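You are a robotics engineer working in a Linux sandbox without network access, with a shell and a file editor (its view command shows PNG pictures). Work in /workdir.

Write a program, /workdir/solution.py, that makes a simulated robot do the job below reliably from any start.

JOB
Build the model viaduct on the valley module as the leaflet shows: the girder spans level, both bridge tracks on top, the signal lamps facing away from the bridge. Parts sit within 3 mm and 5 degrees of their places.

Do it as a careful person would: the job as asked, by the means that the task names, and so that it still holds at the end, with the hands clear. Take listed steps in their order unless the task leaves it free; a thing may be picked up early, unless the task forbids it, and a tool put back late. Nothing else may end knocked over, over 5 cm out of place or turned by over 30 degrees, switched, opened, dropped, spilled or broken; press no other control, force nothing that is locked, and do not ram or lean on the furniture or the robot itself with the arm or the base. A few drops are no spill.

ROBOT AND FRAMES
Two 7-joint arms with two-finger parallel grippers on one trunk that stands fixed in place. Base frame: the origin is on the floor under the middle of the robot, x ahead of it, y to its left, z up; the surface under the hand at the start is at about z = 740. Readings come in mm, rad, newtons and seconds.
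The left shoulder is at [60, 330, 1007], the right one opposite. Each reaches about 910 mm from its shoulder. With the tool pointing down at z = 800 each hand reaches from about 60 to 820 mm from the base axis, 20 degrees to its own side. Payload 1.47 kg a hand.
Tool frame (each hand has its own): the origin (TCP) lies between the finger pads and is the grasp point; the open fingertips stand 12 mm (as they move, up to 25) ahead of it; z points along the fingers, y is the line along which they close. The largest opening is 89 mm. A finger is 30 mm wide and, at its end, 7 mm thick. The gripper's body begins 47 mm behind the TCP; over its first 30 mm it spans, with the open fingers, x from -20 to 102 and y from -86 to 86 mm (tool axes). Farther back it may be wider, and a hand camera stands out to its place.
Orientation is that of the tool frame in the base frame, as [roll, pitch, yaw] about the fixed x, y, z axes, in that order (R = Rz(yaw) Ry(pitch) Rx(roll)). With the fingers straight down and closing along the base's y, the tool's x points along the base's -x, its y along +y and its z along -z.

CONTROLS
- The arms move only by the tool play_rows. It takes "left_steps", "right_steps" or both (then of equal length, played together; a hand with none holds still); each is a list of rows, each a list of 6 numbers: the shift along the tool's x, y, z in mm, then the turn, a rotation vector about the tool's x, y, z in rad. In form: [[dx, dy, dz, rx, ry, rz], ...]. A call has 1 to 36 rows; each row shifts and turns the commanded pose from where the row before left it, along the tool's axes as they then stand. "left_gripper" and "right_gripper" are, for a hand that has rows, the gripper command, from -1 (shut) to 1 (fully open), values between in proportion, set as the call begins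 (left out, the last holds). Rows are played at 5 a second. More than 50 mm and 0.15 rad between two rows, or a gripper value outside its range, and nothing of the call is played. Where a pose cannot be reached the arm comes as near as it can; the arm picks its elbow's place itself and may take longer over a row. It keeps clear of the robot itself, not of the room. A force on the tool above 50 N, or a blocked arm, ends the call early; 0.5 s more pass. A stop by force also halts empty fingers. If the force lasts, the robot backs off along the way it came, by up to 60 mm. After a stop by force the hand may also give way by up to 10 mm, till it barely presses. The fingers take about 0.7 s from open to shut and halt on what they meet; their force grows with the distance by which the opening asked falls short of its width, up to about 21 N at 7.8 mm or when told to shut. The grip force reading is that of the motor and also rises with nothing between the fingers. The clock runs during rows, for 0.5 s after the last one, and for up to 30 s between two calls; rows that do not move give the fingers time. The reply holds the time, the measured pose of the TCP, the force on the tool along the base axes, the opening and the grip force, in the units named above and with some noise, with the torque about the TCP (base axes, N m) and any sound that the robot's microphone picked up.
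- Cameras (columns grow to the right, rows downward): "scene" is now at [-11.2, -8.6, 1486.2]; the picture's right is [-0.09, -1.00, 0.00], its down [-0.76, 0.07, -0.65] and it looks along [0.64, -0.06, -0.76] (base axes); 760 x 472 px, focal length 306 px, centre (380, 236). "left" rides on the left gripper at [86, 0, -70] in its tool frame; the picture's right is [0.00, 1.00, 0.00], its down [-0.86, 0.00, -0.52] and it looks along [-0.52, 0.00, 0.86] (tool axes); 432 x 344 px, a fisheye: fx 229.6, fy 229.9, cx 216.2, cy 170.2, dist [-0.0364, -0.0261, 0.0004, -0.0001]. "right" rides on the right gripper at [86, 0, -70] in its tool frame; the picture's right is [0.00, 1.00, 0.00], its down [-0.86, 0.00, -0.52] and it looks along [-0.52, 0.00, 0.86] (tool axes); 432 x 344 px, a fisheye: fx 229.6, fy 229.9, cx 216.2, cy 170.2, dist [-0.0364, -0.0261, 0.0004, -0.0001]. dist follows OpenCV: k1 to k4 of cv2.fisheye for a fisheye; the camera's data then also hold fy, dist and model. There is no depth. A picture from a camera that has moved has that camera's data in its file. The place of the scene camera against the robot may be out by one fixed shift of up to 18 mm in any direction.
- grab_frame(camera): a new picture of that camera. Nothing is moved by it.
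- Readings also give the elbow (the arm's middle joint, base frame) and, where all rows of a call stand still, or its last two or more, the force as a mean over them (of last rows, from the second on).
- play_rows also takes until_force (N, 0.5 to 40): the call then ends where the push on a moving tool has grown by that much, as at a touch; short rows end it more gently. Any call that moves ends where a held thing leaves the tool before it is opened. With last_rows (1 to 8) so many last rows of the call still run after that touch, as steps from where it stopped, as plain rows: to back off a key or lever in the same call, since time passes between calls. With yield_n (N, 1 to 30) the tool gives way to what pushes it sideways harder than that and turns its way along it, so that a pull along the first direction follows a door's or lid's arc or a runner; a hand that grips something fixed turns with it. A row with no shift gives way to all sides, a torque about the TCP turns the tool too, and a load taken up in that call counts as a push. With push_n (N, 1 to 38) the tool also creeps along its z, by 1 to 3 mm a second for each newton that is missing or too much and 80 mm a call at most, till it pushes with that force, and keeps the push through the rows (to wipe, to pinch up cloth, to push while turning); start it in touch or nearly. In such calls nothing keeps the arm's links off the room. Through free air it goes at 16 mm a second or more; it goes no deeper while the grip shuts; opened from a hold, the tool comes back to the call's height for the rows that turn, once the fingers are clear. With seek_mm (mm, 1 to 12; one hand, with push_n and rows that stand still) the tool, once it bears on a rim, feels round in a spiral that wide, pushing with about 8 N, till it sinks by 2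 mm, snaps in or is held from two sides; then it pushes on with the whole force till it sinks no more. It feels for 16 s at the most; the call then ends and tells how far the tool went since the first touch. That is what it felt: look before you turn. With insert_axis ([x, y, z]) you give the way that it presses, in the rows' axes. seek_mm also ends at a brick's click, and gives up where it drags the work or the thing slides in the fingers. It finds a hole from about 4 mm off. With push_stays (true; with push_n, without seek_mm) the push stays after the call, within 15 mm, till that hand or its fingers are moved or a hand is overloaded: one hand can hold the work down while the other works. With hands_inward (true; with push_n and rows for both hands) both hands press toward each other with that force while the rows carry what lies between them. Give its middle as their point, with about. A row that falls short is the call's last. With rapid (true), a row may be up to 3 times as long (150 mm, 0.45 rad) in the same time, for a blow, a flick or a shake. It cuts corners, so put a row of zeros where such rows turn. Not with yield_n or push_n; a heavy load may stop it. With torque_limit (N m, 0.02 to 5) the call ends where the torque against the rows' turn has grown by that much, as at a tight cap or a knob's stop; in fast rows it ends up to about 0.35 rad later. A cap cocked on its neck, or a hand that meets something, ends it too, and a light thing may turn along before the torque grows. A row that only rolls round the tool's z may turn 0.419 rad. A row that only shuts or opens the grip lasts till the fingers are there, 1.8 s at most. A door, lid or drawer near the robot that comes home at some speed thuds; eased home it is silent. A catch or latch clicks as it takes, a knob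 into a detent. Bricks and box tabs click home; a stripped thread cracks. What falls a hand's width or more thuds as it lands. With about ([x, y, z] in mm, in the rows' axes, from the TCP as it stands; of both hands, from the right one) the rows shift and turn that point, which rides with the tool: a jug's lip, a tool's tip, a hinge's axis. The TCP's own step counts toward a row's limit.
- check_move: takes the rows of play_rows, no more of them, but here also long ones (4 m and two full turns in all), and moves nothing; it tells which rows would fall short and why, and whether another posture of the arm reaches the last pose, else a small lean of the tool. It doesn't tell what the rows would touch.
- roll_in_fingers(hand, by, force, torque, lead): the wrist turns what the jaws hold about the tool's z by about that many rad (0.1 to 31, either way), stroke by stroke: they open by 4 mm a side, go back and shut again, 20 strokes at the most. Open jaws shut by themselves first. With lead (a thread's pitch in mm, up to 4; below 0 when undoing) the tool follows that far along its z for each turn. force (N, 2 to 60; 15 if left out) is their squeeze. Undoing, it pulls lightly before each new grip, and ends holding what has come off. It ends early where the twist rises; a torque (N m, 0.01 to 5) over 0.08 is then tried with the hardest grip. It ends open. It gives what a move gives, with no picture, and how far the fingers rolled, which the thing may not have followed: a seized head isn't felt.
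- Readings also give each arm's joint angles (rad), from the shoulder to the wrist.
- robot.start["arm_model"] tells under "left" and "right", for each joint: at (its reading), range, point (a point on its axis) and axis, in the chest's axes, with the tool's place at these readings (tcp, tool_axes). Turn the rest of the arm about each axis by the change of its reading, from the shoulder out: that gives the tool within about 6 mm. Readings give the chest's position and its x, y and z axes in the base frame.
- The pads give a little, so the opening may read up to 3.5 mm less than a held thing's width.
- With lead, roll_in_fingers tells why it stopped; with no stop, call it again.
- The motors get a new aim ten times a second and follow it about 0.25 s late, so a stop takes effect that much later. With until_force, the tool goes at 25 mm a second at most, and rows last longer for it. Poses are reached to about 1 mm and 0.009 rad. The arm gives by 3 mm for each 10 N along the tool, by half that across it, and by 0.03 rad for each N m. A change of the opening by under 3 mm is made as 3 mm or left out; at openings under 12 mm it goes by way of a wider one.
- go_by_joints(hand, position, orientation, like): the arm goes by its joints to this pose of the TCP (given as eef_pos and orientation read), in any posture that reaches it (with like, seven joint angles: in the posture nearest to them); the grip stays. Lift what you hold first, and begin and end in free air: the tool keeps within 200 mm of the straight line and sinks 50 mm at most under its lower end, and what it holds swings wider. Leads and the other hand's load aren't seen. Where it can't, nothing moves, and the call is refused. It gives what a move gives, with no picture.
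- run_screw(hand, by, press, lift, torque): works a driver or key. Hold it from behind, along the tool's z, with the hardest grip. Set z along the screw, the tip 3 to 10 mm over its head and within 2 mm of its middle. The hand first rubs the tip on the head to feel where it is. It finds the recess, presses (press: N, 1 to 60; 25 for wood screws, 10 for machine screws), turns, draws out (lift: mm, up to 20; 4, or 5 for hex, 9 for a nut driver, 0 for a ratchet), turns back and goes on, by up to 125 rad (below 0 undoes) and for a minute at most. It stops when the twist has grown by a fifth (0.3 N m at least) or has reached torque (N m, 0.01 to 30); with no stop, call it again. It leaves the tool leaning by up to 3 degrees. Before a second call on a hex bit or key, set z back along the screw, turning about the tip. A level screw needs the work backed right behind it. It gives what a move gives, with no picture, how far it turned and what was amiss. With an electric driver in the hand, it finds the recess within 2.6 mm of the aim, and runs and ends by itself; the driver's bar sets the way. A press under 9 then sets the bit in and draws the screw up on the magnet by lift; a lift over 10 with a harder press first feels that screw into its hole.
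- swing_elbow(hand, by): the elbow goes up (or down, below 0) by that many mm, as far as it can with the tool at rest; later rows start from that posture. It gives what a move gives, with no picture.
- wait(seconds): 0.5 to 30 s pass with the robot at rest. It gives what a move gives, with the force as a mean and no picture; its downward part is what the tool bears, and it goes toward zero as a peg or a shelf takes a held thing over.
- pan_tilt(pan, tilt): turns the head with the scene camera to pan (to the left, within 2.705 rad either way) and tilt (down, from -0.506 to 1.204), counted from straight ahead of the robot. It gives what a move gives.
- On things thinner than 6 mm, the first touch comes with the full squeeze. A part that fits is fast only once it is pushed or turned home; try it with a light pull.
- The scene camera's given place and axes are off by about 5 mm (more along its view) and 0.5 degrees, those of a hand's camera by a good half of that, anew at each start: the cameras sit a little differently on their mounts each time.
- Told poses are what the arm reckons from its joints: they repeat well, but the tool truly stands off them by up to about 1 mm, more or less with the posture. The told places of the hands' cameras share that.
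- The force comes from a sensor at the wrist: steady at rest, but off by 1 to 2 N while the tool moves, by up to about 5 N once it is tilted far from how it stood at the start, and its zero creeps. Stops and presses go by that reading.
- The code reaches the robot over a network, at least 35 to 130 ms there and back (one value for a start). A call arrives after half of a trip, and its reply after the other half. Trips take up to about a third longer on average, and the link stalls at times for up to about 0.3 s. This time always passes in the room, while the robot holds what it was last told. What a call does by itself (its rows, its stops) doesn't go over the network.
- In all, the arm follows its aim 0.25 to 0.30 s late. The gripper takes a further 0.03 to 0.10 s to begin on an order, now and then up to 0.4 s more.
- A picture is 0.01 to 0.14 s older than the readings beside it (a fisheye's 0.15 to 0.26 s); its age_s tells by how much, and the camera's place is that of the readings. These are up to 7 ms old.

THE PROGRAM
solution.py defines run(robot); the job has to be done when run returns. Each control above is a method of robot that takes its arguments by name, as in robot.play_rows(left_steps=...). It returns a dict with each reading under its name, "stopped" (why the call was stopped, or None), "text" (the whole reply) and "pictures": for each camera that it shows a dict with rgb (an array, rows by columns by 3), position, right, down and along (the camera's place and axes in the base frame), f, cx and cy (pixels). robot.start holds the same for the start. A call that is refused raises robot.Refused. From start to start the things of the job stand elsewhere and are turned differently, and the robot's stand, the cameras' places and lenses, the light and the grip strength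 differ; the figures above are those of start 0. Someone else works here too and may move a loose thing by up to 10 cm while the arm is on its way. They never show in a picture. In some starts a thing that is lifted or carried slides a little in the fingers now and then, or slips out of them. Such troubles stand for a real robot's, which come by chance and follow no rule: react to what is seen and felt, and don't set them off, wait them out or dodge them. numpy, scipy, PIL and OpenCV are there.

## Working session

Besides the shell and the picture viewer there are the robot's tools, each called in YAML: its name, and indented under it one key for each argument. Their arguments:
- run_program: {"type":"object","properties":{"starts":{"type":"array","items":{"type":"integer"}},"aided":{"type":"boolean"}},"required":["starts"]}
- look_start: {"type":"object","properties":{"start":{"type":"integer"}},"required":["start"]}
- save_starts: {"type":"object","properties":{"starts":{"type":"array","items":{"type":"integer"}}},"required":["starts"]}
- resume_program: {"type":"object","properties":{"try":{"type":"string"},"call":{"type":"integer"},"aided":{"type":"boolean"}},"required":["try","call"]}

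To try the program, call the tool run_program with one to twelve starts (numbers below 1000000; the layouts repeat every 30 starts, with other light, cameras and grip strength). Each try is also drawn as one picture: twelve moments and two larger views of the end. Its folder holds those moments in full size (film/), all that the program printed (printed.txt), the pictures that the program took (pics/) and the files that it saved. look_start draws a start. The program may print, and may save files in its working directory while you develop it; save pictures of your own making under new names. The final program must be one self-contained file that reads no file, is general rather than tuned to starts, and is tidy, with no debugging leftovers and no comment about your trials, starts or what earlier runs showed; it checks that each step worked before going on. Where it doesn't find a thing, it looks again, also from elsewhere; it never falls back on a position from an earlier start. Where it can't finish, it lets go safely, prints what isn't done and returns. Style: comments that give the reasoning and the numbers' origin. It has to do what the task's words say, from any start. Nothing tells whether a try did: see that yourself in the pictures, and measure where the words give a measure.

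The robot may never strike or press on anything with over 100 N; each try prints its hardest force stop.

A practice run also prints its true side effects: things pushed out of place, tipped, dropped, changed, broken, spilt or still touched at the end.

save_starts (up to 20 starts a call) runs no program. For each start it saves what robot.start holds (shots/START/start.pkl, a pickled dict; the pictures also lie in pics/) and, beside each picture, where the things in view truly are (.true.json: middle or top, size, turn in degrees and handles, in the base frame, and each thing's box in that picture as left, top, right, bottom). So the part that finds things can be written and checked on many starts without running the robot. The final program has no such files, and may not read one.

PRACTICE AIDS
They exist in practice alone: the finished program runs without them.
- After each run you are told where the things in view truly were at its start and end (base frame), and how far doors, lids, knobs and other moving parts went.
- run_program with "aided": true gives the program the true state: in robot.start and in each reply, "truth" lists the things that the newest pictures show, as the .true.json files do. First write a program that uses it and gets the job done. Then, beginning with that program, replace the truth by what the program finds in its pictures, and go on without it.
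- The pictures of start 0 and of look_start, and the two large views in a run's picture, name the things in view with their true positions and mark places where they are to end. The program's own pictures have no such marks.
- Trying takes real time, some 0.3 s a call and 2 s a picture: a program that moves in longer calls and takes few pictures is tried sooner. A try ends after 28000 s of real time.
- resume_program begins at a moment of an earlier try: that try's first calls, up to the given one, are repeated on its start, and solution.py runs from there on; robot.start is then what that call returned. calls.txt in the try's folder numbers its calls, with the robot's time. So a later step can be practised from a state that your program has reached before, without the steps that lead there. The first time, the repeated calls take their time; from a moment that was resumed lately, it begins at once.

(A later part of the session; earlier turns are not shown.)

```bash
cd /workdir && cat src/c_view.py src/d_room.py src/e_move.py
```

```text
# ---------------------------------------------------------------- pictures and edge fitting

class View:
    """One picture with its camera's lens and place."""

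    def __init__(self, picture):
        self.rgb = picture['rgb'].astype(np.float32)
        self.focal = np.array([picture['f'], picture.get('fy', picture['f'])])
        self.centre = np.array([picture['cx'], picture['cy']])
        self.dist = picture.get('dist') if picture.get('model') == 'fisheye' else None
        self.told = pose_along(picture['position'], [picture['right'], picture['down'], picture['along']])
        self.place = self.told
        self.in_front = []      # the robot's own solids with their poses
        smooth = cv2.GaussianBlur(self.rgb, (0, 0), 0.6)
        self.slopes = [cv2.Scharr(smooth, -1, dx, 1 - dx) / 32 for dx in (1, 0)]
        # Most of a picture is plain, so the lower slopes in its middle tell its grain.
        self.grain = max(0.5, np.percentile(np.linalg.norm(self.slopes[0][40:-60, 90:-90], axis=2), 30))

    def detail(self):
        """The fine light and dark pattern, with strong edges counting little more than faint ones."""
        grey = self.rgb.mean(2)
        return np.tanh((cv2.GaussianBlur(grey, (0, 0), 1.0) - cv2.GaussianBlur(grey, (0, 0), 2.5)) / (2 * self.grain))

    def pixels(self, points):
        """Where points given in the camera's axes lie in the picture."""
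        side, depth = points[..., :2], points[..., 2:]
        if self.dist is None:
            return self.centre + self.focal * side / np.maximum(depth, 1.0)
        radius = np.hypot(side[..., :1], side[..., 1:]) + 1e-9
        angle = np.arctan2(radius, depth)
        bent = np.minimum(angle, 1.2) ** 2
        k = self.dist
        return self.centre + self.focal * side * (angle / radius * (1 + bent * (k[0] + bent * (k[1] + bent * (k[2] + bent * k[3])))))

    def project(self, points):
        return self.pixels(apply(inv(self.place), points))

    def covers(self, pixels, margin=4):
        """Whether pixels lie in the picture; a fisheye's goes black 222 px from its centre."""
        inside = ((pixels > margin) & (pixels < np.array(self.rgb.shape[1::-1]) - 1 - margin)).all(-1)
        if self.dist is not None:
            inside &= np.linalg.norm(pixels - self.centre, axis=-1) < 212 - margin
        return inside

    def sees(self, points, others=()):
        """Whether points lie in the picture with none of the robot or the other solids before them."""
        seen = self.covers(self.project(points))
        for (solid, where), grow in [(s, 1.5) for s in self.in_front] + [(s, -0.25) for s in others]:
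            if seen.any():
                back = inv(where)
                seen[seen] = ~solid.hides(apply(back, self.place[:3, 3]), apply(back, points[seen]), grow)
        return seen


def sample(image, pixels):
    """Reads an image between its pixels."""
    flat = np.asarray(pixels, np.float32).reshape(-1, 2)
    grid = np.resize(flat, (-(-len(flat) // 512), 512, 2))     # remap takes rows of under 32767
    values = cv2.remap(image, grid, None, cv2.INTER_LINEAR, borderMode=cv2.BORDER_REPLICATE)
    return values.reshape(-1, *image.shape[2:])[:len(flat)].reshape(*np.shape(pixels)[:-1], *image.shape[2:])


class Sighting:
    """The edges of one shape in one picture. `relative` turns fit parameters into its pose in the camera's axes."""

    def __init__(self, view, shape, where, relative, others=(), keep=None):
        self.view, self.relative = view, relative
        seen = shape.facing(apply(inv(where), view.place[:3, 3]))
        if keep is not None:
            seen &= keep
        seen[seen] = view.sees(apply(where, shape.points[seen]), others)
        self.points, self.pieces = shape.points[seen], shape.pieces[seen]

    def pixels(self, x, points=None):
        return self.view.pixels(apply(self.relative(x), self.points if points is None else points))

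    def contrast(self, x, steps):
        """The change of colour across each piece at steps along its normal, in units of the grain."""
        at = self.pixels(x)
        along = self.pixels(x, self.points + self.pieces / 2) - self.pixels(x, self.points - self.pieces / 2)
        normal = unit(along[:, ::-1] * (1, -1) + 1e-9)
        grid = (at[:, None, None] + normal[:, None, None] * steps[:, None, None]
                + along[:, None, None] * np.array([-1 / 3, 0, 1 / 3])[:, None])
        across = sum(sample(self.view.slopes[i], grid).mean(2) * normal[:, i, None, None] for i in (0, 1))
        return at, normal, np.linalg.norm(across, axis=-1) / self.view.grain

    def match(self, x, reach):
        """For each piece the likeliest edge within reach: its normal, its line's offset and a weight."""
        steps = np.arange(-reach - 0.5, reach + 0.75, 0.5)
        at, normal, strength = self.contrast(x, steps)
        before, middle, after = strength[:, :-2], strength[:, 1:-1], strength[:, 2:]
        peaks = np.sqrt(middle) * ((middle >= before) & (middle > after))
        best = np.argmax(peaks * np.exp(-(steps[1:-1] / reach) ** 2), axis=1)
        pick = np.arange(len(at)), best
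        offset = steps[1:-1][best] + 0.25 * (before - after)[pick] / np.minimum((before - 2 * middle + after)[pick], -1e-6)
        power = peaks[pick] ** 8
        # Grain alone gives peaks of about 1.5, so the weight is a half at 3.
        return normal, (at * normal).sum(1) + np.clip(offset, -reach, reach), power / (power + 3.0 ** 4)

    def support(self, x):
        """For each piece how well an edge in the picture bears it out, from 0 to 1."""
        if not len(self.points):
            return np.zeros(0)
        normal, line, weight = self.match(x, 1.5)
        return weight * np.exp(-((self.pixels(x) * normal).sum(1) - line) ** 2 / 1.5)


def fit(sightings, doubt, reaches, start=None):
    """Finds the parameters that lay the shapes' edges on the pictures' edges.

    Each parameter is expected within its `doubt` of zero. Edges are sought within each of the
    `reaches` (px) in turn. Returns the parameters and the mean support.
    """
    doubt = np.array(doubt, float)
    x = np.zeros(len(doubt)) if start is None else np.array(start, float)
    sightings = [s for s in sightings if len(s.points)]
    if not sightings:
        return x, 0.5
    for reach in reaches:
        matches = [s.match(x, reach) for s in sightings]
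        weight = np.concatenate([m[2] for m in matches])

        def misses(at):
            return np.concatenate([(s.pixels(at) * m[0]).sum(1) - m[1] for s, m in zip(sightings, matches)])

        miss = misses(x)
        slope = np.transpose([(misses(x + d) - miss) / 1e-3 for d in np.diag(doubt * 1e-3)])
        step = np.zeros(len(x))
        for _ in range(4):
            # Neighbouring pieces err alike, so each counts as good to 0.7 px though it reads finer.
            w = weight / (1 + ((miss + slope @ step) / (0.4 * reach)) ** 2) ** 2 / 0.7 ** 2
            normal = slope.T @ (slope * w[:, None]) + np.eye(len(x))
            step = -np.linalg.solve(normal, slope.T @ (w * miss) + x / doubt)
        x = x + step * doubt
    # A few pieces fit anywhere by chance, so ten that tell nothing are counted in.
    return x, np.concatenate([s.support(x) for s in sightings] + [np.full(10, 0.5)]).mean()


# ---------------------------------------------------------------- free room and reach

class Relief:
    """The bench as a map of heights in 1 mm cells. What clears it there also clears it on the way down."""

    CORNER, CELLS, MOST = np.array([-290, -700]), np.array([520, 1400]), 12

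    def __init__(self, module, solids):
        self.back = inv(module)
        # The bare table is left out, as the fingertips have to come within a millimetre or two of it.
        heights = np.full(self.CELLS, -50, np.int16)
        for solid, where in solids:
            self.add(heights, Solid(apply(self.back @ where, solid.blocks)))
        self.grown = [heights]
        for step in range(self.MOST):
            brush = cv2.getStructuringElement((cv2.MORPH_RECT, cv2.MORPH_CROSS)[step % 2], (3, 3))
            self.grown.append(cv2.dilate(self.grown[-1], brush) + 1)
        self.grown = np.array(self.grown).reshape(self.MOST + 1, -1)

    def add(self, heights, solid):
        for corners, normals, offsets in zip(solid.blocks, solid.normals, solid.offsets):
            low, high = [np.clip(c[:2] - self.CORNER, 0, self.CELLS).astype(int) for c in (corners.min(0), corners.max(0) + 2)]
            x, y = np.ogrid[low[0]:high[0], low[1]:high[1]]
            top, bottom = np.inf, -np.inf
            for (nx, ny, nz), offset in zip(normals, offsets):
                z = (offset + 0.3 - nx * (x + self.CORNER[0]) - ny * (y + self.CORNER[1])) / (nz if abs(nz) > 1e-6 else 1e-6)
                top, bottom = (top, np.maximum(bottom, z)) if nz < -1e-6 else (np.minimum(top, z), bottom)
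            patch = heights[low[0]:high[0], low[1]:high[1]]
            patch[:] = np.where(top >= bottom, np.maximum(patch, top), patch)

    def cells(self, points):
        return np.clip(points[..., :2] - self.CORNER + 0.5, 0, self.CELLS - 1).astype(int) @ (self.CELLS[1], 1)

    def heights(self, points):
        """The heights at places in the module's frame."""
        return self.grown[2, self.cells(points)].clip(0)

    def room(self, cloud, poses, floor=-np.inf):
        """For each pose the mm between the cloud and the nearest thing, up to MOST.

        It is -1 where they meet, or where the cloud comes nearer to the table than `floor`.
        """
        rooms = []
        for where in np.reshape(poses, (-1, 4, 4)):
            points = apply(self.back @ where, cloud)
            cell = self.cells(points)
            near = points[:, 2] <= self.grown[-1, cell]
            rooms.append((points[near, 2] > self.grown[:, cell[near]]).all(1).sum() * (points[:, 2].min() >= floor) - 1)
        return np.array(rooms)


def relief_of(module, parts):
    return Relief(module, [(MODULE, module), (Solid(BENCH), module), *[(part.kind.shape, part.where) for part in parts]])


class Arm:
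    """An arm's joints, as the start's arm model gives them."""

    def __init__(self, start, name):
        model = start['arm_model'][name]
        chest = pose_along(start['chest position'], start['chest axes'])
        self.zero, self.limits = np.array(model['at']), np.array(model['range'])
        self.points, self.axes = apply(chest, model['point']), unit(np.array(model['axis']) @ chest[:3, :3].T)
        self.tool = chest @ pose_along(model['tcp'], model['tool_axes'])
        self.shoulder = self.points[0]

    def forward(self, joints):
        """For rows of joint angles: the tool's poses, and each joint's point and axis."""
        T, step = np.tile(np.eye(4), (2, len(joints), 1, 1))
        points, axes = [], []
        for point, axis, angles in zip(self.points, self.axes, np.transpose(joints - self.zero)):
            points.append(T[:, :3, :3] @ point + T[:, :3, 3])
            axes.append(T[:, :3, :3] @ axis)
            step[:, :3, :3] = Rotation.from_rotvec(np.outer(angles, axis)).as_matrix()
            step[:, :3, 3] = point - step[:, :3, :3] @ point
            T = T @ step
        return T @ self.tool, np.stack(points, 1), np.stack(axes, 1)

    def inverse(self, poses):
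        """Joint angles with the elbow up for each pose; NaN where it is out of easy reach.

        The last joint only rolls the tool, so five joints are solved for the tool's place and
        pointing, and the third stays put. Its other values are tried where that fails.
        """
        poses = np.reshape(poses, (-1, 4, 4))
        found, free = np.full((len(poses), 7), np.nan), [0, 1, 3, 4, 5]
        for swivel in (0.0, 0.5, -0.5):
            todo = np.isnan(found[:, 0])
            goal = poses[todo]
            q = np.tile([0, 0.4, swivel, 1.6, 0, 1.2, 0], (len(goal), 1))
            out = goal[:, :3, 3] - self.shoulder
            q[:, 0] = np.arctan2(out[:, 1], out[:, 0]) * np.sign(self.axes[0, 2]) - swivel / 2
            for _ in range(14):
                T, points, axes = self.forward(q)
                tcp, pointing = T[:, None, :3, 3], T[:, None, :3, 2]
                miss = np.c_[(goal[:, :3, 3] - tcp[:, 0]) / 300, goal[:, :3, 2] - pointing[:, 0]]
                slope = np.concatenate([np.cross(axes, tcp - points) / 300, np.cross(axes, pointing)], 2)[:, free]
                step = np.linalg.solve(slope @ slope.transpose(0, 2, 1) + 1e-4 * np.eye(5), slope @ miss[..., None])[..., 0]
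                q[:, free] += step / np.maximum(1, np.abs(step).max(1, keepdims=True) / 0.5)
            q[:, 6] = np.arctan2((np.cross(T[:, :3, 0], goal[:, :3, 0]) * axes[:, 6]).sum(1), (T[:, :3, 0] * goal[:, :3, 0]).sum(1))
            good = (np.abs(miss).max(1) < 2e-3) & ((q > self.limits[:, 0] + 0.1) & (q < self.limits[:, 1] - 0.1)).all(1)
            # The elbow is straight at 0.4 rad and the arm follows rows badly near there.
            good &= q[:, 3] > 0.72
            found[np.flatnonzero(todo)[good]] = q[good]
            if good.all():
                break
        return found


# ---------------------------------------------------------------- moving and looking

class Trouble(Exception):
    """Something didn't go as planned; the step is then taken again from a new look."""


class Refusal(Trouble):
    """The robot would not take a call, and nothing moved."""


class Hand(Arm):
    def __init__(self, start, name):
        super().__init__(start, name)
        self.name, self.side = name, 1 if name == 'left' else -1
        self.correction = np.zeros(6)   # how its camera truly sits against the told place
        self.part = None                # what it holds
        self.grip = None                # how it took that
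        self.hold = None                # that part's pose in the tool's frame
        self.looks = None               # how that part showed in the last picture
        self.balks = []                 # where on the table it can't be set down
        self.aim = None                 # the pose last commanded, while the arm is known to follow it
        self.parked = False
        # Beside its own shoulder and above all things: out of the other arm's way and the scene camera's.
        self.parking = pose((330, 470 * self.side, 1080)) @ turn_z(90 * self.side) @ DOWN


class Mover:
    """Moves one hand at a time and keeps it clear of what is known to stand on the bench."""

    def __init__(self, robot):
        self.robot, self.reading = robot, robot.start
        self.hands = [Hand(robot.start, name) for name in ('left', 'right')]
        self.relief = None
        self.last_held = np.zeros(3)    # where a part was last in a hand

    def call(self, control, **arguments):
        """Uses one of the robot's controls, and tells why it stopped, if it did."""
        try:
            self.reading = getattr(self.robot, control)(**arguments)
        except self.robot.Refused as refusal:
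            raise Refusal(f'{control} was refused: {refusal}') from None
        for hand in self.hands:
            if hand.part is not None:
                self.last_held = self.read(hand, 'eef_pos')
                if not self.holds(hand):
                    name, hand.part = hand.part.kind.name, None
                    raise Trouble(f'the {name} slipped out of the fingers')
        return self.reading['stopped']

    def holds(self, hand):
        """The pads give, so the opening may read up to 3.5 mm under the part's width."""
        return self.read(hand, 'width') > max(1.0, hand.grip.width - 3.6) and 'left the tool' not in (self.reading['stopped'] or '')

    def read(self, hand, what):
        return np.array(self.reading[f'{hand.name}_{what}'])

    def tool(self, hand):
        return pose(self.read(hand, 'eef_pos'), Rotation.from_euler('xyz', self.read(hand, 'orientation')).as_rotvec())

    def opening(self, hand):
        return round(float(self.read(hand, 'width')))

    def cloud(self, hand):
        """The hand with what it holds, as points in the tool's frame."""
        points = gripper_cloud(self.opening(hand))
        return points if hand.part is None else np.concatenate([points, apply(hand.hold, hand.part.kind.cloud)])

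    def commanded(self, hand):
        """The pose that the next row goes on from. The joints follow it in steps of 0.1 degrees, so
        reckoning from the measured pose would add one such step's error to the next."""
        now = self.tool(hand)
        return now if hand.aim is None or gap(now, hand.aim)[0] > 1.6 else hand.aim

    def slide(self, hand, *poses, step=20.0, **options):
        """Goes straight from pose to pose in rows of so many mm; tells why it stopped, if it did."""
        rows = []
        for begin, end in zip((self.commanded(hand), *poses), poses):
            way = inv(begin) @ end
            shift, turn = way[:3, 3], turn_of(way)
            count = int(max(np.linalg.norm(shift) / step, np.linalg.norm(turn) / 0.08)) + 1
            rows += [[*(shift @ pose(turn=turn * i / count)[:3, :3] / count).tolist(), *(turn / count).tolist()] for i in range(count)]
        for first in range(0, len(rows), 36):
            hand.aim = None
            if stopped := self.call('play_rows', **{f'{hand.name}_steps': rows[first:first + 36]}, **options):
                return stopped
        hand.aim = poses[-1]
        return None

    def lower(self, hand, goal, *onward, **options):
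        """Goes down to a pose, coming straight over it in the first 4 mm, and from there on through others."""
        drop = self.commanded(hand)[2, 3] - goal[2, 3]
        return self.slide(hand, *[shifted(goal, (0, 0, drop - 4))] * int(drop > 6), goal, *onward, **options)

    def rise(self, hand, height):
        return self.slide(hand, shifted(self.commanded(hand), (0, 0, height)), step=12.0)

    def fingers(self, hand, opening):
        self.call('play_rows', **{f'{hand.name}_steps': [[0] * 6] * 4, f'{hand.name}_gripper': min(1, opening / 44.5 - 1)})

    def routes(self, hand, goal):
        """Ways to a pose as lists of joint angles, shortest first: straight, or drawn up and back at either end."""
        def detours(end):
            back = unit((hand.shoulder - end[:3, 3]) * (1, 1, 0))
            poses = [shifted(end, (0, 0, up) + away * way) for up in (50, 120) for away in (0, 70, 160)
                     for way in (back, np.array([-1, 0, 0]))[:2 if away else 1]]
            return [[]] + [[q] for q in hand.inverse(poses) if np.isfinite(q[0])]

        first, last = self.read(hand, 'joint angles'), hand.inverse(goal)[0]
        if np.isnan(last[0]):
            return []
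        routes = [[first, *a, *b, last] for a, b in itertools.product(detours(self.tool(hand)), detours(goal))]
        return sorted(routes, key=lambda route: len(route) / 4 + np.abs(np.diff(route, axis=0)[:, :6]).sum())

    def clear_route(self, hand, goal, refused):
        """The shortest route that clears the bench and leads by none of the refused steps between postures."""
        cloud, rooms = self.cloud(hand), {}

        def room(a, b):
            if (key := (*a, *b)) not in rooms:
                # No point of the hand moves much more than 15 mm between two of these postures.
                poses = hand.forward(np.linspace(a, b, int(np.abs(b - a) @ (45, 45, 20, 30, 20, 20, 8)) + 2))[0]
                rooms[key] = Relief.MOST if self.relief is None else self.relief.room(cloud, poses, floor=10).min()
            return rooms[key]

        for route in self.routes(hand, goal):
            # It may begin or end near something, but comes no nearer on the way.
            legs, begin, end = list(zip(route, route[1:])), room(route[0], route[0]), room(route[-1], route[-1])
            if end >= 2 and all(room(*leg) >= min(10, begin - 1, end - 1) and not any(np.allclose(leg, other, atol=0.05) for other in refused)
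                                for leg in legs):
                return route
        raise Trouble(f'no clear way for the {hand.name} hand')

    def swing(self, hand, joints, to):
        hand.parked, hand.aim = False, None
        stopped = self.call('go_by_joints', hand=hand.name, position=to[:3, 3].tolist(), like=joints.tolist(),
                            orientation=Rotation.from_matrix(to[:3, :3]).as_euler('xyz').tolist())
        if stopped:
            raise Trouble(f'the {hand.name} arm stopped on its way: {stopped}')

    def travel(self, hand, goal):
        """Goes through free air to a pose, once the other arm is out of the way."""
        other, refused = self.hands[hand is self.hands[0]], []
        if not other.parked and goal is not hand.parking:
            self.travel(other, other.parking)
        while len(refused) < 12:
            route = self.clear_route(hand, goal, refused)
            try:
                for leg in zip(route, route[1:]):
                    # A loaded hand may not be turned by half a turn or more at once.
                    count = int(np.abs(leg[1] - leg[0])[[0, 6]].sum() / 2.8) + 1 if hand.part else 1
                    for joints in np.linspace(*leg, count + 1)[1:]:
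                        self.swing(hand, joints, goal if np.allclose(joints, route[-1]) else hand.forward([joints])[0][0])
            except Refusal:
                note('PRINT', 'refused leg', leg[0], leg[1])
                refused.append(leg)
            else:
                hand.parked, hand.aim = goal is hand.parking, goal
                return
        raise Trouble(f'the {hand.name} arm finds no way')

    def look(self, hand):
        """A picture from a hand at rest; it may be a quarter second old, hence the wait."""
        self.call('wait', seconds=0.5)
        view = View(self.robot.grab_frame(camera=hand.name)['pictures'][hand.name])
        view.hand, view.tool = hand, self.tool(hand)
        view.place = nudged(view.told, hand.correction)
        view.in_front = [(gripper(self.opening(hand)), view.told @ inv(MOUNT))]
        return view
```

```bash
cd /workdir && cat src/f_find.py src/g_plan.py
```

```text
# ---------------------------------------------------------------- finding things

def on_table(x, y, degrees):
    return pose((x, y, TABLE)) @ turn_z(degrees)


def stands(where):
    """Whether a pose is upright on the table, as nearly as it can be measured."""
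    return where[2, 2] > 0.998 and abs(where[2, 3] - TABLE) < 2


def flat(x):
    """A twist from a shift and a turn on the table."""
    return np.array([x[0], x[1], 0, 0, 0, x[2]])


def find_module(view, around, reach, step):
    """The module's pose near a guess, and its edges' support. It is the one large green thing on the bench."""
    # Walls and bench are near grey, so the picture's median colour stands for that of the light.
    rgb = cv2.GaussianBlur(view.rgb / np.median(view.rgb.reshape(-1, 3), 0), (0, 0), 1.0)
    green = np.clip((rgb[..., 1] - rgb[..., [0, 2]].max(2)) / (rgb[..., 1] + 0.1) / 0.1, 0, 1).astype(np.float32)
    # It is green but for the river, its shore and the banks' inner walls; the table round it is not.
    points, normals, _, blocks = MODULE.skin(18.0)
    bare = (normals[:, 0] == 0) & ((np.abs(points[:, 1] + 43) < 30) | (normals[:, 1] * points[:, 1] < -190))
    apron = Solid([block((-85, 20), 265, (-1, 0))]).skin(18.0)[0]
    ground = blocks < len(GROUND) - 3
    points, sign = np.r_[points[ground], apron], np.r_[np.where(bare[ground], -1, 1), -np.ones(len(apron))]
    seen = view.sees(apply(around, points), [(MODULE, around)]) & (points[:, 2] >= 0)
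    seen &= (points[:, 2] > 0) | (MODULE.distance(points) > 3)
    shifts = np.array([(x, y, 0) for x, y in itertools.product(np.arange(-reach, reach + 1, step), repeat=2)])
    guesses = []
    for turned in (around @ turn_z(degrees) for degrees in np.arange(-7, 8) * step / 4):
        scores = sample(green, view.project(apply(turned, points[seen]) + shifts[:, None])) @ sign[seen]
        guesses.append((scores.max(), shifted(turned, shifts[scores.argmax()])))
    fits = []
    for _, where in sorted(guesses, key=lambda guess: -guess[0])[:3]:
        for reaches in ((6, 4, 3), (3, 2, 1.5)):
            sighting = Sighting(view, MODULE, where, lambda x: inv(view.place) @ nudged(where, flat(x)))
            x, support = fit([sighting], (10, 10, 0.05), reaches)
            where = nudged(where, flat(x))
        fits.append((where, support))
    return max(fits, key=lambda found: found[1])


def calibrate(views, module, others=()):
    """Fits the module's pose and how each hand's camera truly sits to views of the module from all sides."""
    hands = list(dict.fromkeys(view.hand for view in views))
    # A camera may sit some mm off across its view, more along it, and about 0.3 degrees askew.
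    doubt, x = [2, 2, 0.01] + [2, 2, 4, 0.005, 0.005, 0.005] * len(hands), None

    def camera(view, x):
        return nudged(view.told, x[3 + 6 * hands.index(view.hand):])

    for reaches in ((8, 6, 4), (3, 2, 1.5, 1.5)):
        sightings = [Sighting(view, MODULE, module if x is None else nudged(module, flat(x)),
                              lambda x, view=view: inv(camera(view, x)) @ nudged(module, flat(x)), others) for view in views]
        x, support = fit(sightings, doubt, reaches, x)
        for view in views:
            view.place = camera(view, x)
    for hand, correction in zip(hands, x[3:].reshape(-1, 6)):
        hand.correction = correction
    return nudged(module, flat(x)), support


@functools.lru_cache(None)
def shown(shape, up):
    """A hundred pieces of the edges that views from above show best, when a shape has this side up."""
    eyes = Rotation.align_vectors([up], [Z])[0].apply([(150 * np.cos(a), 150 * np.sin(a), 220) for a in np.arange(8) * np.pi / 4])
    share = np.mean([shape.facing(eye) for eye in eyes], 0) * np.linalg.norm(shape.pieces, axis=1)
    picks = np.searchsorted(np.cumsum(share), spread(100, 1) * share.sum())
    return shape.points[picks], unit(shape.pieces[picks])


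def edge_field(view, known):
    """A picture's edges as vectors of twice their angle and up to 1 long, with those of the known solids wiped out."""
    field = -((view.slopes[0] + 1j * view.slopes[1]) ** 2).sum(2)
    field /= np.abs(field) + (5 * view.grain) ** 2
    field = np.dstack([field.real, field.imag]).astype(np.float32)
    for solid, where in known:
        edges = Sighting(view, solid, where, lambda _: inv(view.place) @ where, [other for other in known if other[1] is not where])
        ends = [edges.pixels(None, edges.points + edges.pieces * side) for side in (-0.5, 0.5)]
        cv2.polylines(field, np.rint(np.stack(ends, 1)).astype(np.int32), False, 0, 5)
        if solid is not MODULE:
            for corners in view.project(apply(where, solid.blocks)):
                cv2.fillConvexPoly(field, cv2.convexHull(np.rint(corners).astype(np.int32)), 0)
    return field


def peaks(scores, apart, count):
    """The highest cells of a map, more than so many cells apart."""
    found = np.argwhere(scores >= cv2.dilate(scores, np.ones((2 * apart + 1,) * 2)))
    return found[np.argsort(-scores[tuple(found.T)])[:count]]


class Evidence:
    """What edges a set of views shows in the space over the table, gathered in a grid in the module's frame.

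    A true edge shows at the same cell from all sides and adds up; what only lines up from one side
    cancels. Each cell holds half of a symmetric matrix E: d.E.d tells how well an edge along d fits.
    """

    CELL, CORNER, CELLS = np.array([2.0, 2.0, 4.0]), np.array([-304, -496, 0]), (304, 512, 48)
    I, J = np.triu_indices(3)
    TWICE = np.where(I == J, 1, 2)

    def __init__(self, views, module, known=()):
        self.module = module
        self.sums = np.zeros((6, self.CELLS[2], *self.CELLS[:2]), np.float32)
        # The mapping is smooth, so it is worked out for the middles of tiles of 8 by 8 cells, and one tile beyond.
        tiles = np.stack(np.meshgrid(*[np.arange(-4.5, n + 8, 8) for n in self.CELLS[:2]], 0, indexing='ij'), -1)[:, :, 0]
        fields, walls = [edge_field(view, known) for view in views], Solid([*MODULE.blocks[:len(GROUND) - 3], BENCH[1]])
        for layer in range(self.CELLS[2]):
            points, weights = self.CORNER + (tiles + layer * Z) * self.CELL, np.full(np.array(self.CELLS[:2]) // 8, 2.0)
            for view, field in zip(views, fields):
                at, *moved = [view.project(apply(module, points + step)) for step in (0, X, Y, Z)]
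                ways = ((np.array(moved) - at) @ (1, 1j))[:, 1:-1, 1:-1]
                # A view counts in full where it resolves 1.25 mm and not at all beyond 2.5 mm.
                scale = (np.abs(ways) ** 2).sum(0) / 2 + 1e-6
                weight = np.clip(np.sqrt(scale) * 2.5 - 1, 0, 1) * view.covers(at[1:-1, 1:-1], 12)
                if not weight.any():
                    continue
                weight[weight > 0] *= ~walls.hides(apply(inv(module), view.place[:3, 3]), points[1:-1, 1:-1][weight > 0], -8)
                edges = cv2.split(cv2.remap(field, cv2.resize(at.astype(np.float32), None, fx=8, fy=8)[8:-8, 8:-8], None, cv2.INTER_LINEAR))
                for sums, factor in zip(self.sums[:, layer], (ways[self.I] * ways[self.J] * weight / scale).astype(np.complex64)):
                    for edge, share in zip(edges, (factor.real, factor.imag)):
                        cv2.accumulateProduct(edge, share.repeat(8, 0).repeat(8, 1), sums)
                weights = weights + weight
            self.sums[:, layer] /= weights.repeat(8, 0).repeat(8, 1)

    def factors(self, ways):
        """What a cell's six numbers count for edges along these ways. From above, an upright edge shows 0.4 more faintly."""
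        return (ways[..., self.I] * ways[..., self.J] * self.TWICE / (1 - 0.4 * ways[..., 2:] ** 2)).astype(np.float32)

    def scores(self, kind, attitude, low, size):
        """How well the edges bear out a part turned so, with its middle in each cell of a box that begins at a point."""
        points, ways = shown(kind.rough, tuple(np.rint(4 * attitude[2, :3]) / 4))
        cells = np.rint((apply(attitude, points - kind.middle) + low - self.CORNER) / self.CELL).astype(int)
        rows, columns, layers = size
        score = np.zeros((layers, rows, columns), np.float32)
        for (i, j, k), factors in zip(cells.clip(0, np.subtract(self.CELLS, size)), self.factors(ways @ attitude[:3, :3].T)):
            for channel in np.flatnonzero(np.abs(factors) > 0.05):
                score += factors[channel] * self.sums[channel, k:k + layers, i:i + rows, j:j + columns]
        return score.transpose(1, 2, 0)

    def standing(self, kind, count):
        """The upright poses on the table that the edges bear out best."""
        low, size = np.r_[TABLE_TOP[:, 0], kind.middle[2]], (*np.diff(TABLE_TOP)[:, 0] // 2, 1)
        step = np.degrees(3 / np.linalg.norm(kind.high[:2]))
        turns = np.linspace(0, 360 / len(kind.turns), int(360 / len(kind.turns) / step) + 1, endpoint=False)
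        scores = np.concatenate([self.scores(kind, turn_z(degrees), low, size) for degrees in turns], 2)
        return [self.module @ pose(low + (i, j, 0) * self.CELL) @ turn_z(turns[scores[i, j].argmax()]) @ pose(-kind.middle)
                for i, j in peaks(scores.max(2), 4, count)]

    def heaps(self, relief, count):
        """The places with the most edges within 40 mm over the known surfaces: each with its middle and its strongest cells."""
        x, y, z = [corner + cell * np.arange(n) for corner, cell, n in zip(self.CORNER, self.CELL, self.CELLS)]
        ground = relief.heights(np.stack(np.meshgrid(x, y, indexing='ij'), -1))
        over = z[:, None, None] - ground
        inside = [(a > low + 6) & (a < high - 10) for a, (low, high) in zip((x, y), TABLE_TOP)]
        strength = np.einsum('c,czxy,czxy->zxy', self.TWICE.astype(np.float32), self.sums, self.sums) ** 2
        strength *= (over > 2) & (over < 40) & np.outer(*inside)
        found = []
        for i, j in peaks(cv2.blur(strength.sum(0), (15, 15)), 9, count):
            near = np.s_[..., i - 20:i + 21, j - 20:j + 21]
            strongest = np.argsort(-strength[near], axis=None)[:400]
            found.append((np.array([x[i], y[j], np.median(z[strongest // 41 ** 2])]), self.sums[near].reshape(6, -1)[:, strongest]))
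        return found

    def frames(self, cells, count):
        """The sets of three square axes along which some cells' edges run best; all parts' edges run so."""
        frames, found = Rotation.random(5000, random_state=1).as_matrix(), []
        scores = ((self.factors(frames.transpose(0, 2, 1)) @ cells).max(1).clip(0) ** 4).sum(1)
        for _ in range(count):
            found.append(pose_along((0, 0, 0), frames[scores.argmax()].T))
            scores[np.abs(frames.transpose(0, 2, 1) @ found[-1][:3, :3]).max(1).min(1) > np.cos(np.radians(16))] = -1
        return found

    def best_near(self, kind, attitude, middle, reach):
        """The best score of a part turned so with its middle within reach of a point, and its pose in the module's frame."""
        half = np.ceil(reach / self.CELL).astype(int)
        low = np.maximum(middle - half * self.CELL, (*TABLE_TOP[:, 0], 4))
        scores = self.scores(kind, attitude, low, 2 * half + 1)
        return scores.max(), pose(low + np.unravel_index(scores.argmax(), scores.shape) * self.CELL) @ attitude

    def lying(self, kind, heap, count):
        """The poses of any attitude at a heap of edges that these bear out best."""
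        middle, cells = heap
        turns = [pose(turn=turn) for turn in Rotation.create_group('O').as_rotvec()]
        turns = [turn for turn in turns if len(kind.turns) == 1 or turn[:3, 0].sum() > 0]
        reach = np.array([0.6 * (kind.high - kind.middle).max() + 12] * 2 + [20])
        attitudes = [frame @ turn for frame in self.frames(cells, 3) for turn in turns]
        tries = [self.best_near(kind, attitude, middle, reach) for attitude in attitudes if kind.overturns or attitude[2, 2] > -0.75]
        found = []
        for best in sorted(tries, key=lambda found: -found[0])[:count]:
            for angle in (0.14, 0.14, 0.07, 0.07, 0.035):
                attitude = shifted(best[1], -best[1][:3, 3])
                best = max([best] + [self.best_near(kind, attitude @ pose(turn=turn), best[1][:3, 3], 4) for turn in np.r_[np.eye(3), -np.eye(3)] * angle],
                           key=lambda found: found[0])
            found.append((best[0], self.module @ best[1] @ pose(-kind.middle)))
        return found


# How far a part may be from a guess, along and about its own axes. Upright on the table it can't
# sink or tilt, but the told poses err a little.
STANDING, ANYHOW = np.array([3, 3, 0.3, 0.002, 0.002, 0.1]), np.array([3, 3, 3, 0.08, 0.08, 0.08])
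SURE = 0.62     # support: a right pose seen from close by has 0.7 to 0.9, a wrong one under 0.6


def refine(kind, guess, views, others, doubt, reaches=(4, 3, 2, 1.5)):
    """Lays a part on its edges in the views. Gives its pose and their support."""
    frame, local, x = guess @ pose(kind.middle), pose(-kind.middle), np.zeros(6)
    for some in (reaches[:-2], reaches[-2:]):
        sightings = [Sighting(view, kind.shape, nudged(frame, x) @ local,
                              lambda x, back=inv(view.place) @ frame: nudged(back, x) @ local, others) for view in views]
        x, support = fit(sightings, doubt, some, x)
    return nudged(frame, x) @ local, support


def measure(kind, guess, views, others, doubt):
    """Like refine, but rails, sleepers and courses of stone also fit one row off: so it hops on by 4 mm while that fits better."""
    half, best = kind.high - kind.middle, refine(kind, guess, views, others, doubt)
    sizes = np.r_[4, 4, 4, 4 / np.sqrt(half @ half - half ** 2)]
    hops = [pose(kind.middle) @ nudged(np.eye(4), hop * sign) @ pose(-kind.middle) for hop in np.diag(sizes)[doubt > sizes / 5] for sign in (1, -1)]
    for _ in range(3):
        better = max((refine(kind, best[0] @ hop, views, others, doubt) for hop in hops), key=lambda found: found[1])
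        if better[1] < best[1] + 0.015:
            break
        best = better
    return best


def overlap(kind, where, solids):
    """How deep a part would lie in the solids."""
    return max(-solid.distance(apply(inv(place) @ where, kind.skin[0][::9])).min() for solid, place in solids)


def height_of(cloud, where):
    return apply(where, cloud)[:, 2].min() - TABLE


def nearest_views(views, point, others):
    return sorted((view for view in views if view.sees(point[None], others)[0]),
                  key=lambda view: np.linalg.norm(view.place[:3, 3] - point))[:5]


Find = collections.namedtuple('Find', 'support kind where')


def best_of(finds, wanted):
    """One kind fits some edges of another, but the true kind has the better support and takes the place."""
    found, left = [], collections.Counter(wanted)
    for find in sorted(finds, key=lambda find: -find.support):
        if left[find.kind] and find.support > 0.47 and all(
                max(overlap(a.kind, a.where, [(b.kind.hull, b.where)]) for a, b in ((find, other), (other, find))) < 3.5 for other in found):
< truncated lines 257-290 >
...           guesses = sorted((guess for heap in heaps for guess in evidence.lying(kind, heap, 3)), key=lambda guess: -guess[0])
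            # A part lies on something; the edges of other things also line up in mid-air.
            guesses = [guess for _, guess in guesses if relief.room(kind.cloud, guess, floor=6)[0] < 6]
            for guess in guesses[:8 * missing[kind]] + [seat for other, seat in seats if other is kind]:
                finds += tested(kind, guess, views, known, ANYHOW)
    return best_of(finds, wanted), [apply(module, middle) for middle, _ in heaps]


def looks_of(kind, where, view):
    """Points over what a view shows of a part, and the pattern there."""
    points, normals = kind.skin
    points = points[(unit(apply(inv(where), view.place[:3, 3]) - points) * normals).sum(1) > 0.2]
    points = points[view.sees(apply(where, points), [(kind.shape, where)])]
    return points, sample(view.detail, view.project(apply(where, points)))


def likeness(looks, where, view):
    """How well a part at a pose shows the pattern that it showed before: a correlation, 1 at best."""
    points, before = looks
    now = sample(view.detail, view.project(apply(where, points))) if len(points) else before
    return before @ now / (np.linalg.norm(before) * np.linalg.norm(now) + 1)


def find_in_hand(kind, hold, looks, view, others):
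    """A held part's pose in the tool's frame, its support, and whether it has plainly slid from `hold`.

    The pads fix it across the grip, but it may sink some mm and shift or swing along them. Each
    fit is weighed by its support, worth about 60 independent edges, against how far it strays.
    Parallel edges also fit one row off, but then the part doesn't look as it did a moment ago.
    """
    across = view.tool[:3, 1]
    along = unit(np.cross(across, -Z))
    pads = pose_along(apply(view.tool, (0, 0, 10)), [along, across, np.cross(along, across)])
    local, tries = inv(pads) @ view.tool @ hold, []
    sighting = Sighting(view, kind.shape, view.tool @ hold, None, others)
    slides = [(x, 0, z, 0, swing, 0) for x, z, swing in itertools.product((-2.5, 0, 2.5), (-1, 2), (-0.1, -0.05, 0, 0.05, 0.1))]
    twist = 0.03 if kind is SIGNAL else 0.01        # the pads can't square up the thin edges of a signal's head
    models = [(0, (1.2, 0.7, 0.5, 0.01, 0.012, twist), 0, [None]),
              (2.5, (2.2, 0.7, 1.8, 0.01, 0.05, twist), -2.5, slides), (8, (3, 0.7, 2.2, 0.01, 0.07, twist), -5, slides)]
    for sunk, doubt, odds, starts in models if looks else models[:1]:
        frame = pads @ pose((0, 0, sunk))
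        sighting.relative = lambda x, back=inv(view.place) @ frame: nudged(back, x) @ local
        for start in starts:
            x, support = fit([sighting], doubt, (3, 2, 1.5, 1.5), start)
            where = nudged(frame, x) @ local
            score = odds + 60 * support - ((x / doubt) ** 2).sum() / 2 + (20 * likeness(looks, where, view) if looks else 0)
            tries.append((score, inv(view.tool) @ where, support, sunk > 0))
    return max(tries, key=lambda found: found[0])[1:]


def site_shift(view, seat, solids, others):
    """Where the things round a seat appear against where they are reckoned to be.

    The arm's small errors move the camera with them, so what is seen in one picture with the held
    part is a better guide than the reckoning. They come to about 0.7 mm.
    """
    frame, sightings = pose(seat[:3, 3]), []
    for shape, where in solids:
        near = np.linalg.norm(apply(where, shape.points) - seat[:3, 3], axis=1) < 110
        sightings.append(Sighting(view, shape, where, lambda x, where=where: inv(view.place) @ nudged(frame, x) @ inv(frame) @ where,
                                  [other for other in solids if other[1] is not where] + others, near))
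    x, support = fit(sightings, (0.7, 0.7, 0.5, 1e-4, 1e-4, 0.002), (3, 2, 1.5))
    return nudged(frame, x) @ inv(frame), support


# ---------------------------------------------------------------- choosing hands and grips

# `onset` is the tool's pose in the part's frame as the fingers shut, `tool` once they have squared the part up.
Grip = collections.namedtuple('Grip', 'onset tool width opening cost')
Move = collections.namedtuple('Move', 'cost part hand grip goal seated', defaults=[None] * 5)

CARRY = 115     # the tallest part stands 100 mm high


class Part:
    def __init__(self, kind, where):
        self.kind = kind
        self.where = where      # while it is held: where it was taken from
        self.step = None        # the step of the leaflet that it fulfils

    @property
    def middle(self):
        return apply(self.where, self.kind.middle)


@functools.lru_cache(None)
def grips_from(kind, up):
    """The ways to take a part that has this side up: by each pair of faces, the camera on either side, the hand leaning or not."""
    found, up = [], unit(np.array(up))
    for faces, side in itertools.product(kind.faces, (1, -1)):
        if abs(faces.across @ up) > 0.6:
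            continue
        along = unit(np.cross(up, faces.across * side))
        plumb = pose_along((0, 0, 0), [along, faces.across * side, np.cross(along, faces.across * side)])
        pad = np.array([(a, 0, fingertip(faces.width) - b) for a in range(-15, 16) for b in range(36)])
        skew = pose(faces.bearing) @ faces.skew @ inv(pose(faces.bearing))
        # The lower fingertip stays 1.5 mm above what the part lies on.
        most = ((faces.bearing - kind.corners) @ up).max() - 1.5 - abs(faces.across @ up) * (faces.width / 2 + 12)
        depths = [(min(faces.depth, most), 0)] + [(5, 1.5)] * int(up[2] < 1 and min(faces.depth, most) > 8)
        for (depth, dearer), lean in itertools.product(depths, (0, 10, -10, 20, -20, 30, -30, 45, -45, 60, -60)):
            if depth < 2.5:
                continue
            points = apply(turn_y(lean), pad)
            bears = points[np.abs(points[:, 2].max() - depth - points[:, 2]) < 1.5].mean(0)
            tool = pose(faces.bearing) @ plumb @ pose((-bears[0], 0, depth - points[:, 2].max())) @ turn_y(lean)
            if kind.shape.distance(apply(tool, gripper_cloud(round(faces.width + 1), -30))).min() < 0:
                continue
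            # 7 mm of play on each side is ample; 4 mm gets in beside a close neighbour; a tilted part needs more.
            for play, tighter in ((7 + 20 * abs(faces.across @ up), 0), (4, 0.8)):
                opening = round(faces.width + 2 * play + 30 * abs(faces.skew[0, 1]))
                if opening >= 14:
                    found.append(Grip(skew @ tool, tool, faces.width, opening, faces.cost + dearer + tighter))
    return found


def grips(kind, where):
    """The grips that suit a part as it lies, and those that suit it upright."""
    return grips_from(kind, (0, 0, 1)) + ([] if where[2, 2] > 0.999 else grips_from(kind, tuple(where[2, :3].round(2))))


def from_above(tools):
    """Whether the hand leans by 65 degrees at most, and its closing line by 35."""
    return (tools[..., 2, 2] < -0.42) & (np.abs(tools[..., 2, 1]) < 0.58)


def release_opening(grip):
    """4 mm of play on each side. Under 12 mm the fingers would go by way of a wider opening."""
    return round(max(14, grip.width + 8))


def approach_height(kind, where):
    """How far above its place a carried part arrives: over the standing parts, and on the module over its banks."""
    height = height_of(kind.cloud, where)
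    return CARRY if height < 5 else max(35, 142 - height)


def lying_over(kind, where, parts):
    """The parts that are in the way of lifting a part from a pose or lowering it there."""
    points, normals, _, _ = kind.shape.skin(3.0)
    # Pins and girders reach up to 5.5 mm into what rests on them.
    points = apply(where, points[normals @ where[2, :3] < -0.5]) + (0, 0, 6.5)
    return [part for part in parts if part.kind.shape.hides(
        apply(inv(part.where), points[0] + 1e4 * Z), apply(inv(part.where), points), -0.5).sum() > 1]


def cheapest(moves):
    return min([Move(np.inf), *moves], key=lambda move: move.cost)


class Planner:
    """Prices the ways to move a part. Tight room, a stretched arm, a leaning hand and a poor view cost more."""

    def __init__(self, hands, module, parts, part):
        self.hands, self.module, self.part, self.kind = hands, module, part, part.kind
        self.relief = relief_of(module, [other for other in parts if other is not part])
        if holder := next((hand for hand in hands if hand.part is part), None):
            self.grips = [holder.grip._replace(tool=inv(holder.hold))]
            self.fetch = np.array([[0 if hand is holder else np.inf] for hand in hands])
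            self.level = len(self.kind.rests) - 1
        else:
            options, itself = grips(self.kind, part.where), Relief(module, [(self.kind.shape, part.where)])
            fetch = self.access(options, part.where, True)
            best = [g for g in np.argsort(fetch.min(0)) if np.isfinite(fetch[:, g].min())
                    and itself.room(gripper_cloud(options[g].opening), part.where @ options[g].onset)[0] >= 0]
            self.fetch, self.grips = fetch[:, best], [options[g] for g in best]
            self.level = np.argmax([max(rest[2, :3] @ part.where[2, :3] for rest in rests) for rests in self.kind.rests])
        self.tools = np.reshape([grip.tool for grip in self.grips], (-1, 4, 4))

    def access(self, options, where, picking, seated=False):
        """What it costs each hand to take or leave the part at a pose with each grip; infinite where it can't."""
        costs = np.full((len(self.hands), len(options)), np.inf)
        tools = where @ np.reshape([grip.onset if picking else grip.tool for grip in options], (-1, 4, 4))
        clouds = [gripper_cloud(grip.opening if picking else release_opening(grip)) for grip in options]
        rooms = np.array([self.relief.room(cloud, tool, floor=1)[0] if from_above(tool) else -1 for cloud, tool in zip(clouds, tools)])
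        free = np.flatnonzero(rooms >= 2)
        if not len(free):
            return costs
        raised = tools[free]
        raised[:, 2, 3] += [max(40, CARRY - height_of(clouds[g], tools[g])) for g in free] if picking else approach_height(self.kind, where)
        for hand, row in zip(self.hands, costs):
            joints = hand.inverse(np.r_[tools[free], raised]).reshape(2, -1, 7)
            row[free] = np.where(np.abs(joints[0] - joints[1]).max(1) < 1,
                                 np.maximum(0, (1.1 - joints[..., 3].min(0)) / 0.4) ** 2 + 0.6 * np.abs(joints[..., 2]).max(0), np.inf)
        for g in np.flatnonzero(np.isfinite(costs).any(0)):
            costs[:, g] += (4 / rooms[g]) ** 2 + 2 * np.arccos(-tools[g, 2, 2].clip(-1, 1)) ** 2 + options[g].cost * picking
            if seated:
                costs[:, g] += 3 / (3 + self.foot_in_view(where @ pose((0, 0, self.kind.pauses[-1])), options[g]))
        return costs

    def foot_in_view(self, where, grip):
        """How many pieces of the edges of the part's foot the hand's own camera sees."""
        eye = (grip.tool @ MOUNT)[:3, 3]
        foot = self.kind.rough.points[self.kind.rough.facing(eye) & (self.kind.rough.points[:, 2] < 11)]
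        return (~MODULE.hides(apply(inv(self.module) @ where, eye), apply(inv(self.module) @ where, foot), 0)).sum() if len(foot) else 0

    def to(self, goal, seated):
        """The cheapest single move to a pose."""
        usable = np.flatnonzero(from_above(goal @ self.tools))[:100]
        costs = self.fetch[:, usable] + self.access([self.grips[g] for g in usable], goal, False, seated)
        return cheapest(Move(cost, self.part, self.hands[h], self.grips[usable[g]], goal, seated) for (h, g), cost in np.ndenumerate(costs))

    def spots(self, rest, avoid):
        """Poses on the bare table with room all round. Straight ahead of the robot both hands reach well, so those come first."""
        rest = pose((0, 0, -apply(rest, self.kind.cloud)[:, 2].min())) @ pose(-apply(rest, self.kind.middle) * (1, 1, 0)) @ rest
        places = [self.module @ pose((x, y, 0)) for x in range(-185, 120, 25) for y in range(-360, 361, 40)]
        for place in sorted(places, key=lambda place: np.linalg.norm(place[:2, 3] - (450, 0))):
            if all(np.linalg.norm(place[:2, 3] - point[:2]) > 150 for point in avoid):
                for spot in (place @ turn_z(degrees) @ rest for degrees in range(0, 360, 45)):
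                    if (apply(self.relief.back @ spot, self.kind.cloud)[:, 0].min() > TABLE_TOP[0][0] + 12
                            and self.relief.room(self.kind.cloud, spot)[0] == Relief.MOST):
                        yield spot

    def by_way_of(self, rest, goals, seated, avoid):
        """The first of two moves that bring the part to one of the goals, with it lying so on the table in between."""
        options = [grip for grip in grips(self.kind, rest) if grip.cost < 2.1 and from_above(rest @ grip.onset)]
        arrive = np.min([self.access(options, goal, False, seated) for goal in goals], 0) if goals else np.zeros((2, len(options)))
        order = np.argsort(arrive.min(0) + [grip.cost for grip in options])[:40]
        options, arrive, best = [options[g] for g in order], arrive[:, order], Move(np.inf)
        if not from_above(rest @ self.tools).any() or np.isinf(arrive.min()):
            return best
        for count, spot in enumerate(itertools.islice(self.spots(rest, avoid), 320)):
            first = self.to(spot, False)
            if first.cost < best.cost:
                best = cheapest([best, first._replace(cost=first.cost + (self.access(options, spot, True) + arrive).min())])
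            if best.cost < self.fetch.min() + arrive.min() + 0.5 + count / 10:
                break
        return best

    def to_table(self, seats=(), avoid=()):
        """A move to the table that brings the part nearer to a seat: upright if it can be, else lying more handily than now."""
        goals = list(seats)
        for level, rests in enumerate(self.kind.rests[:self.level + 1]):
            best = cheapest(self.by_way_of(rest, goals, level == 0, avoid) for rest in rests)
            if np.isfinite(best.cost):
                break
            goals = [spot for rest in rests for spot in itertools.islice(self.spots(rest, avoid), 0, 120, 7)]
        return best

    def toward(self, seat):
        """The next move toward a seat: straight there, unless the part lies fallen or a new grip would do much better."""
        seats = [seat @ turn_z(degrees) for degrees in self.kind.turns]
        move = cheapest(self.to(goal, True) for goal in seats if self.level == 0)
        if move.cost > 3 and self.grips:
            relay = self.to_table(seats)
            # A makeshift grip is worse for seating than for setting down.
            if np.isinf(move.cost) or relay.cost + 1 < move.cost + move.grip.cost:
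                return relay
        return move
```

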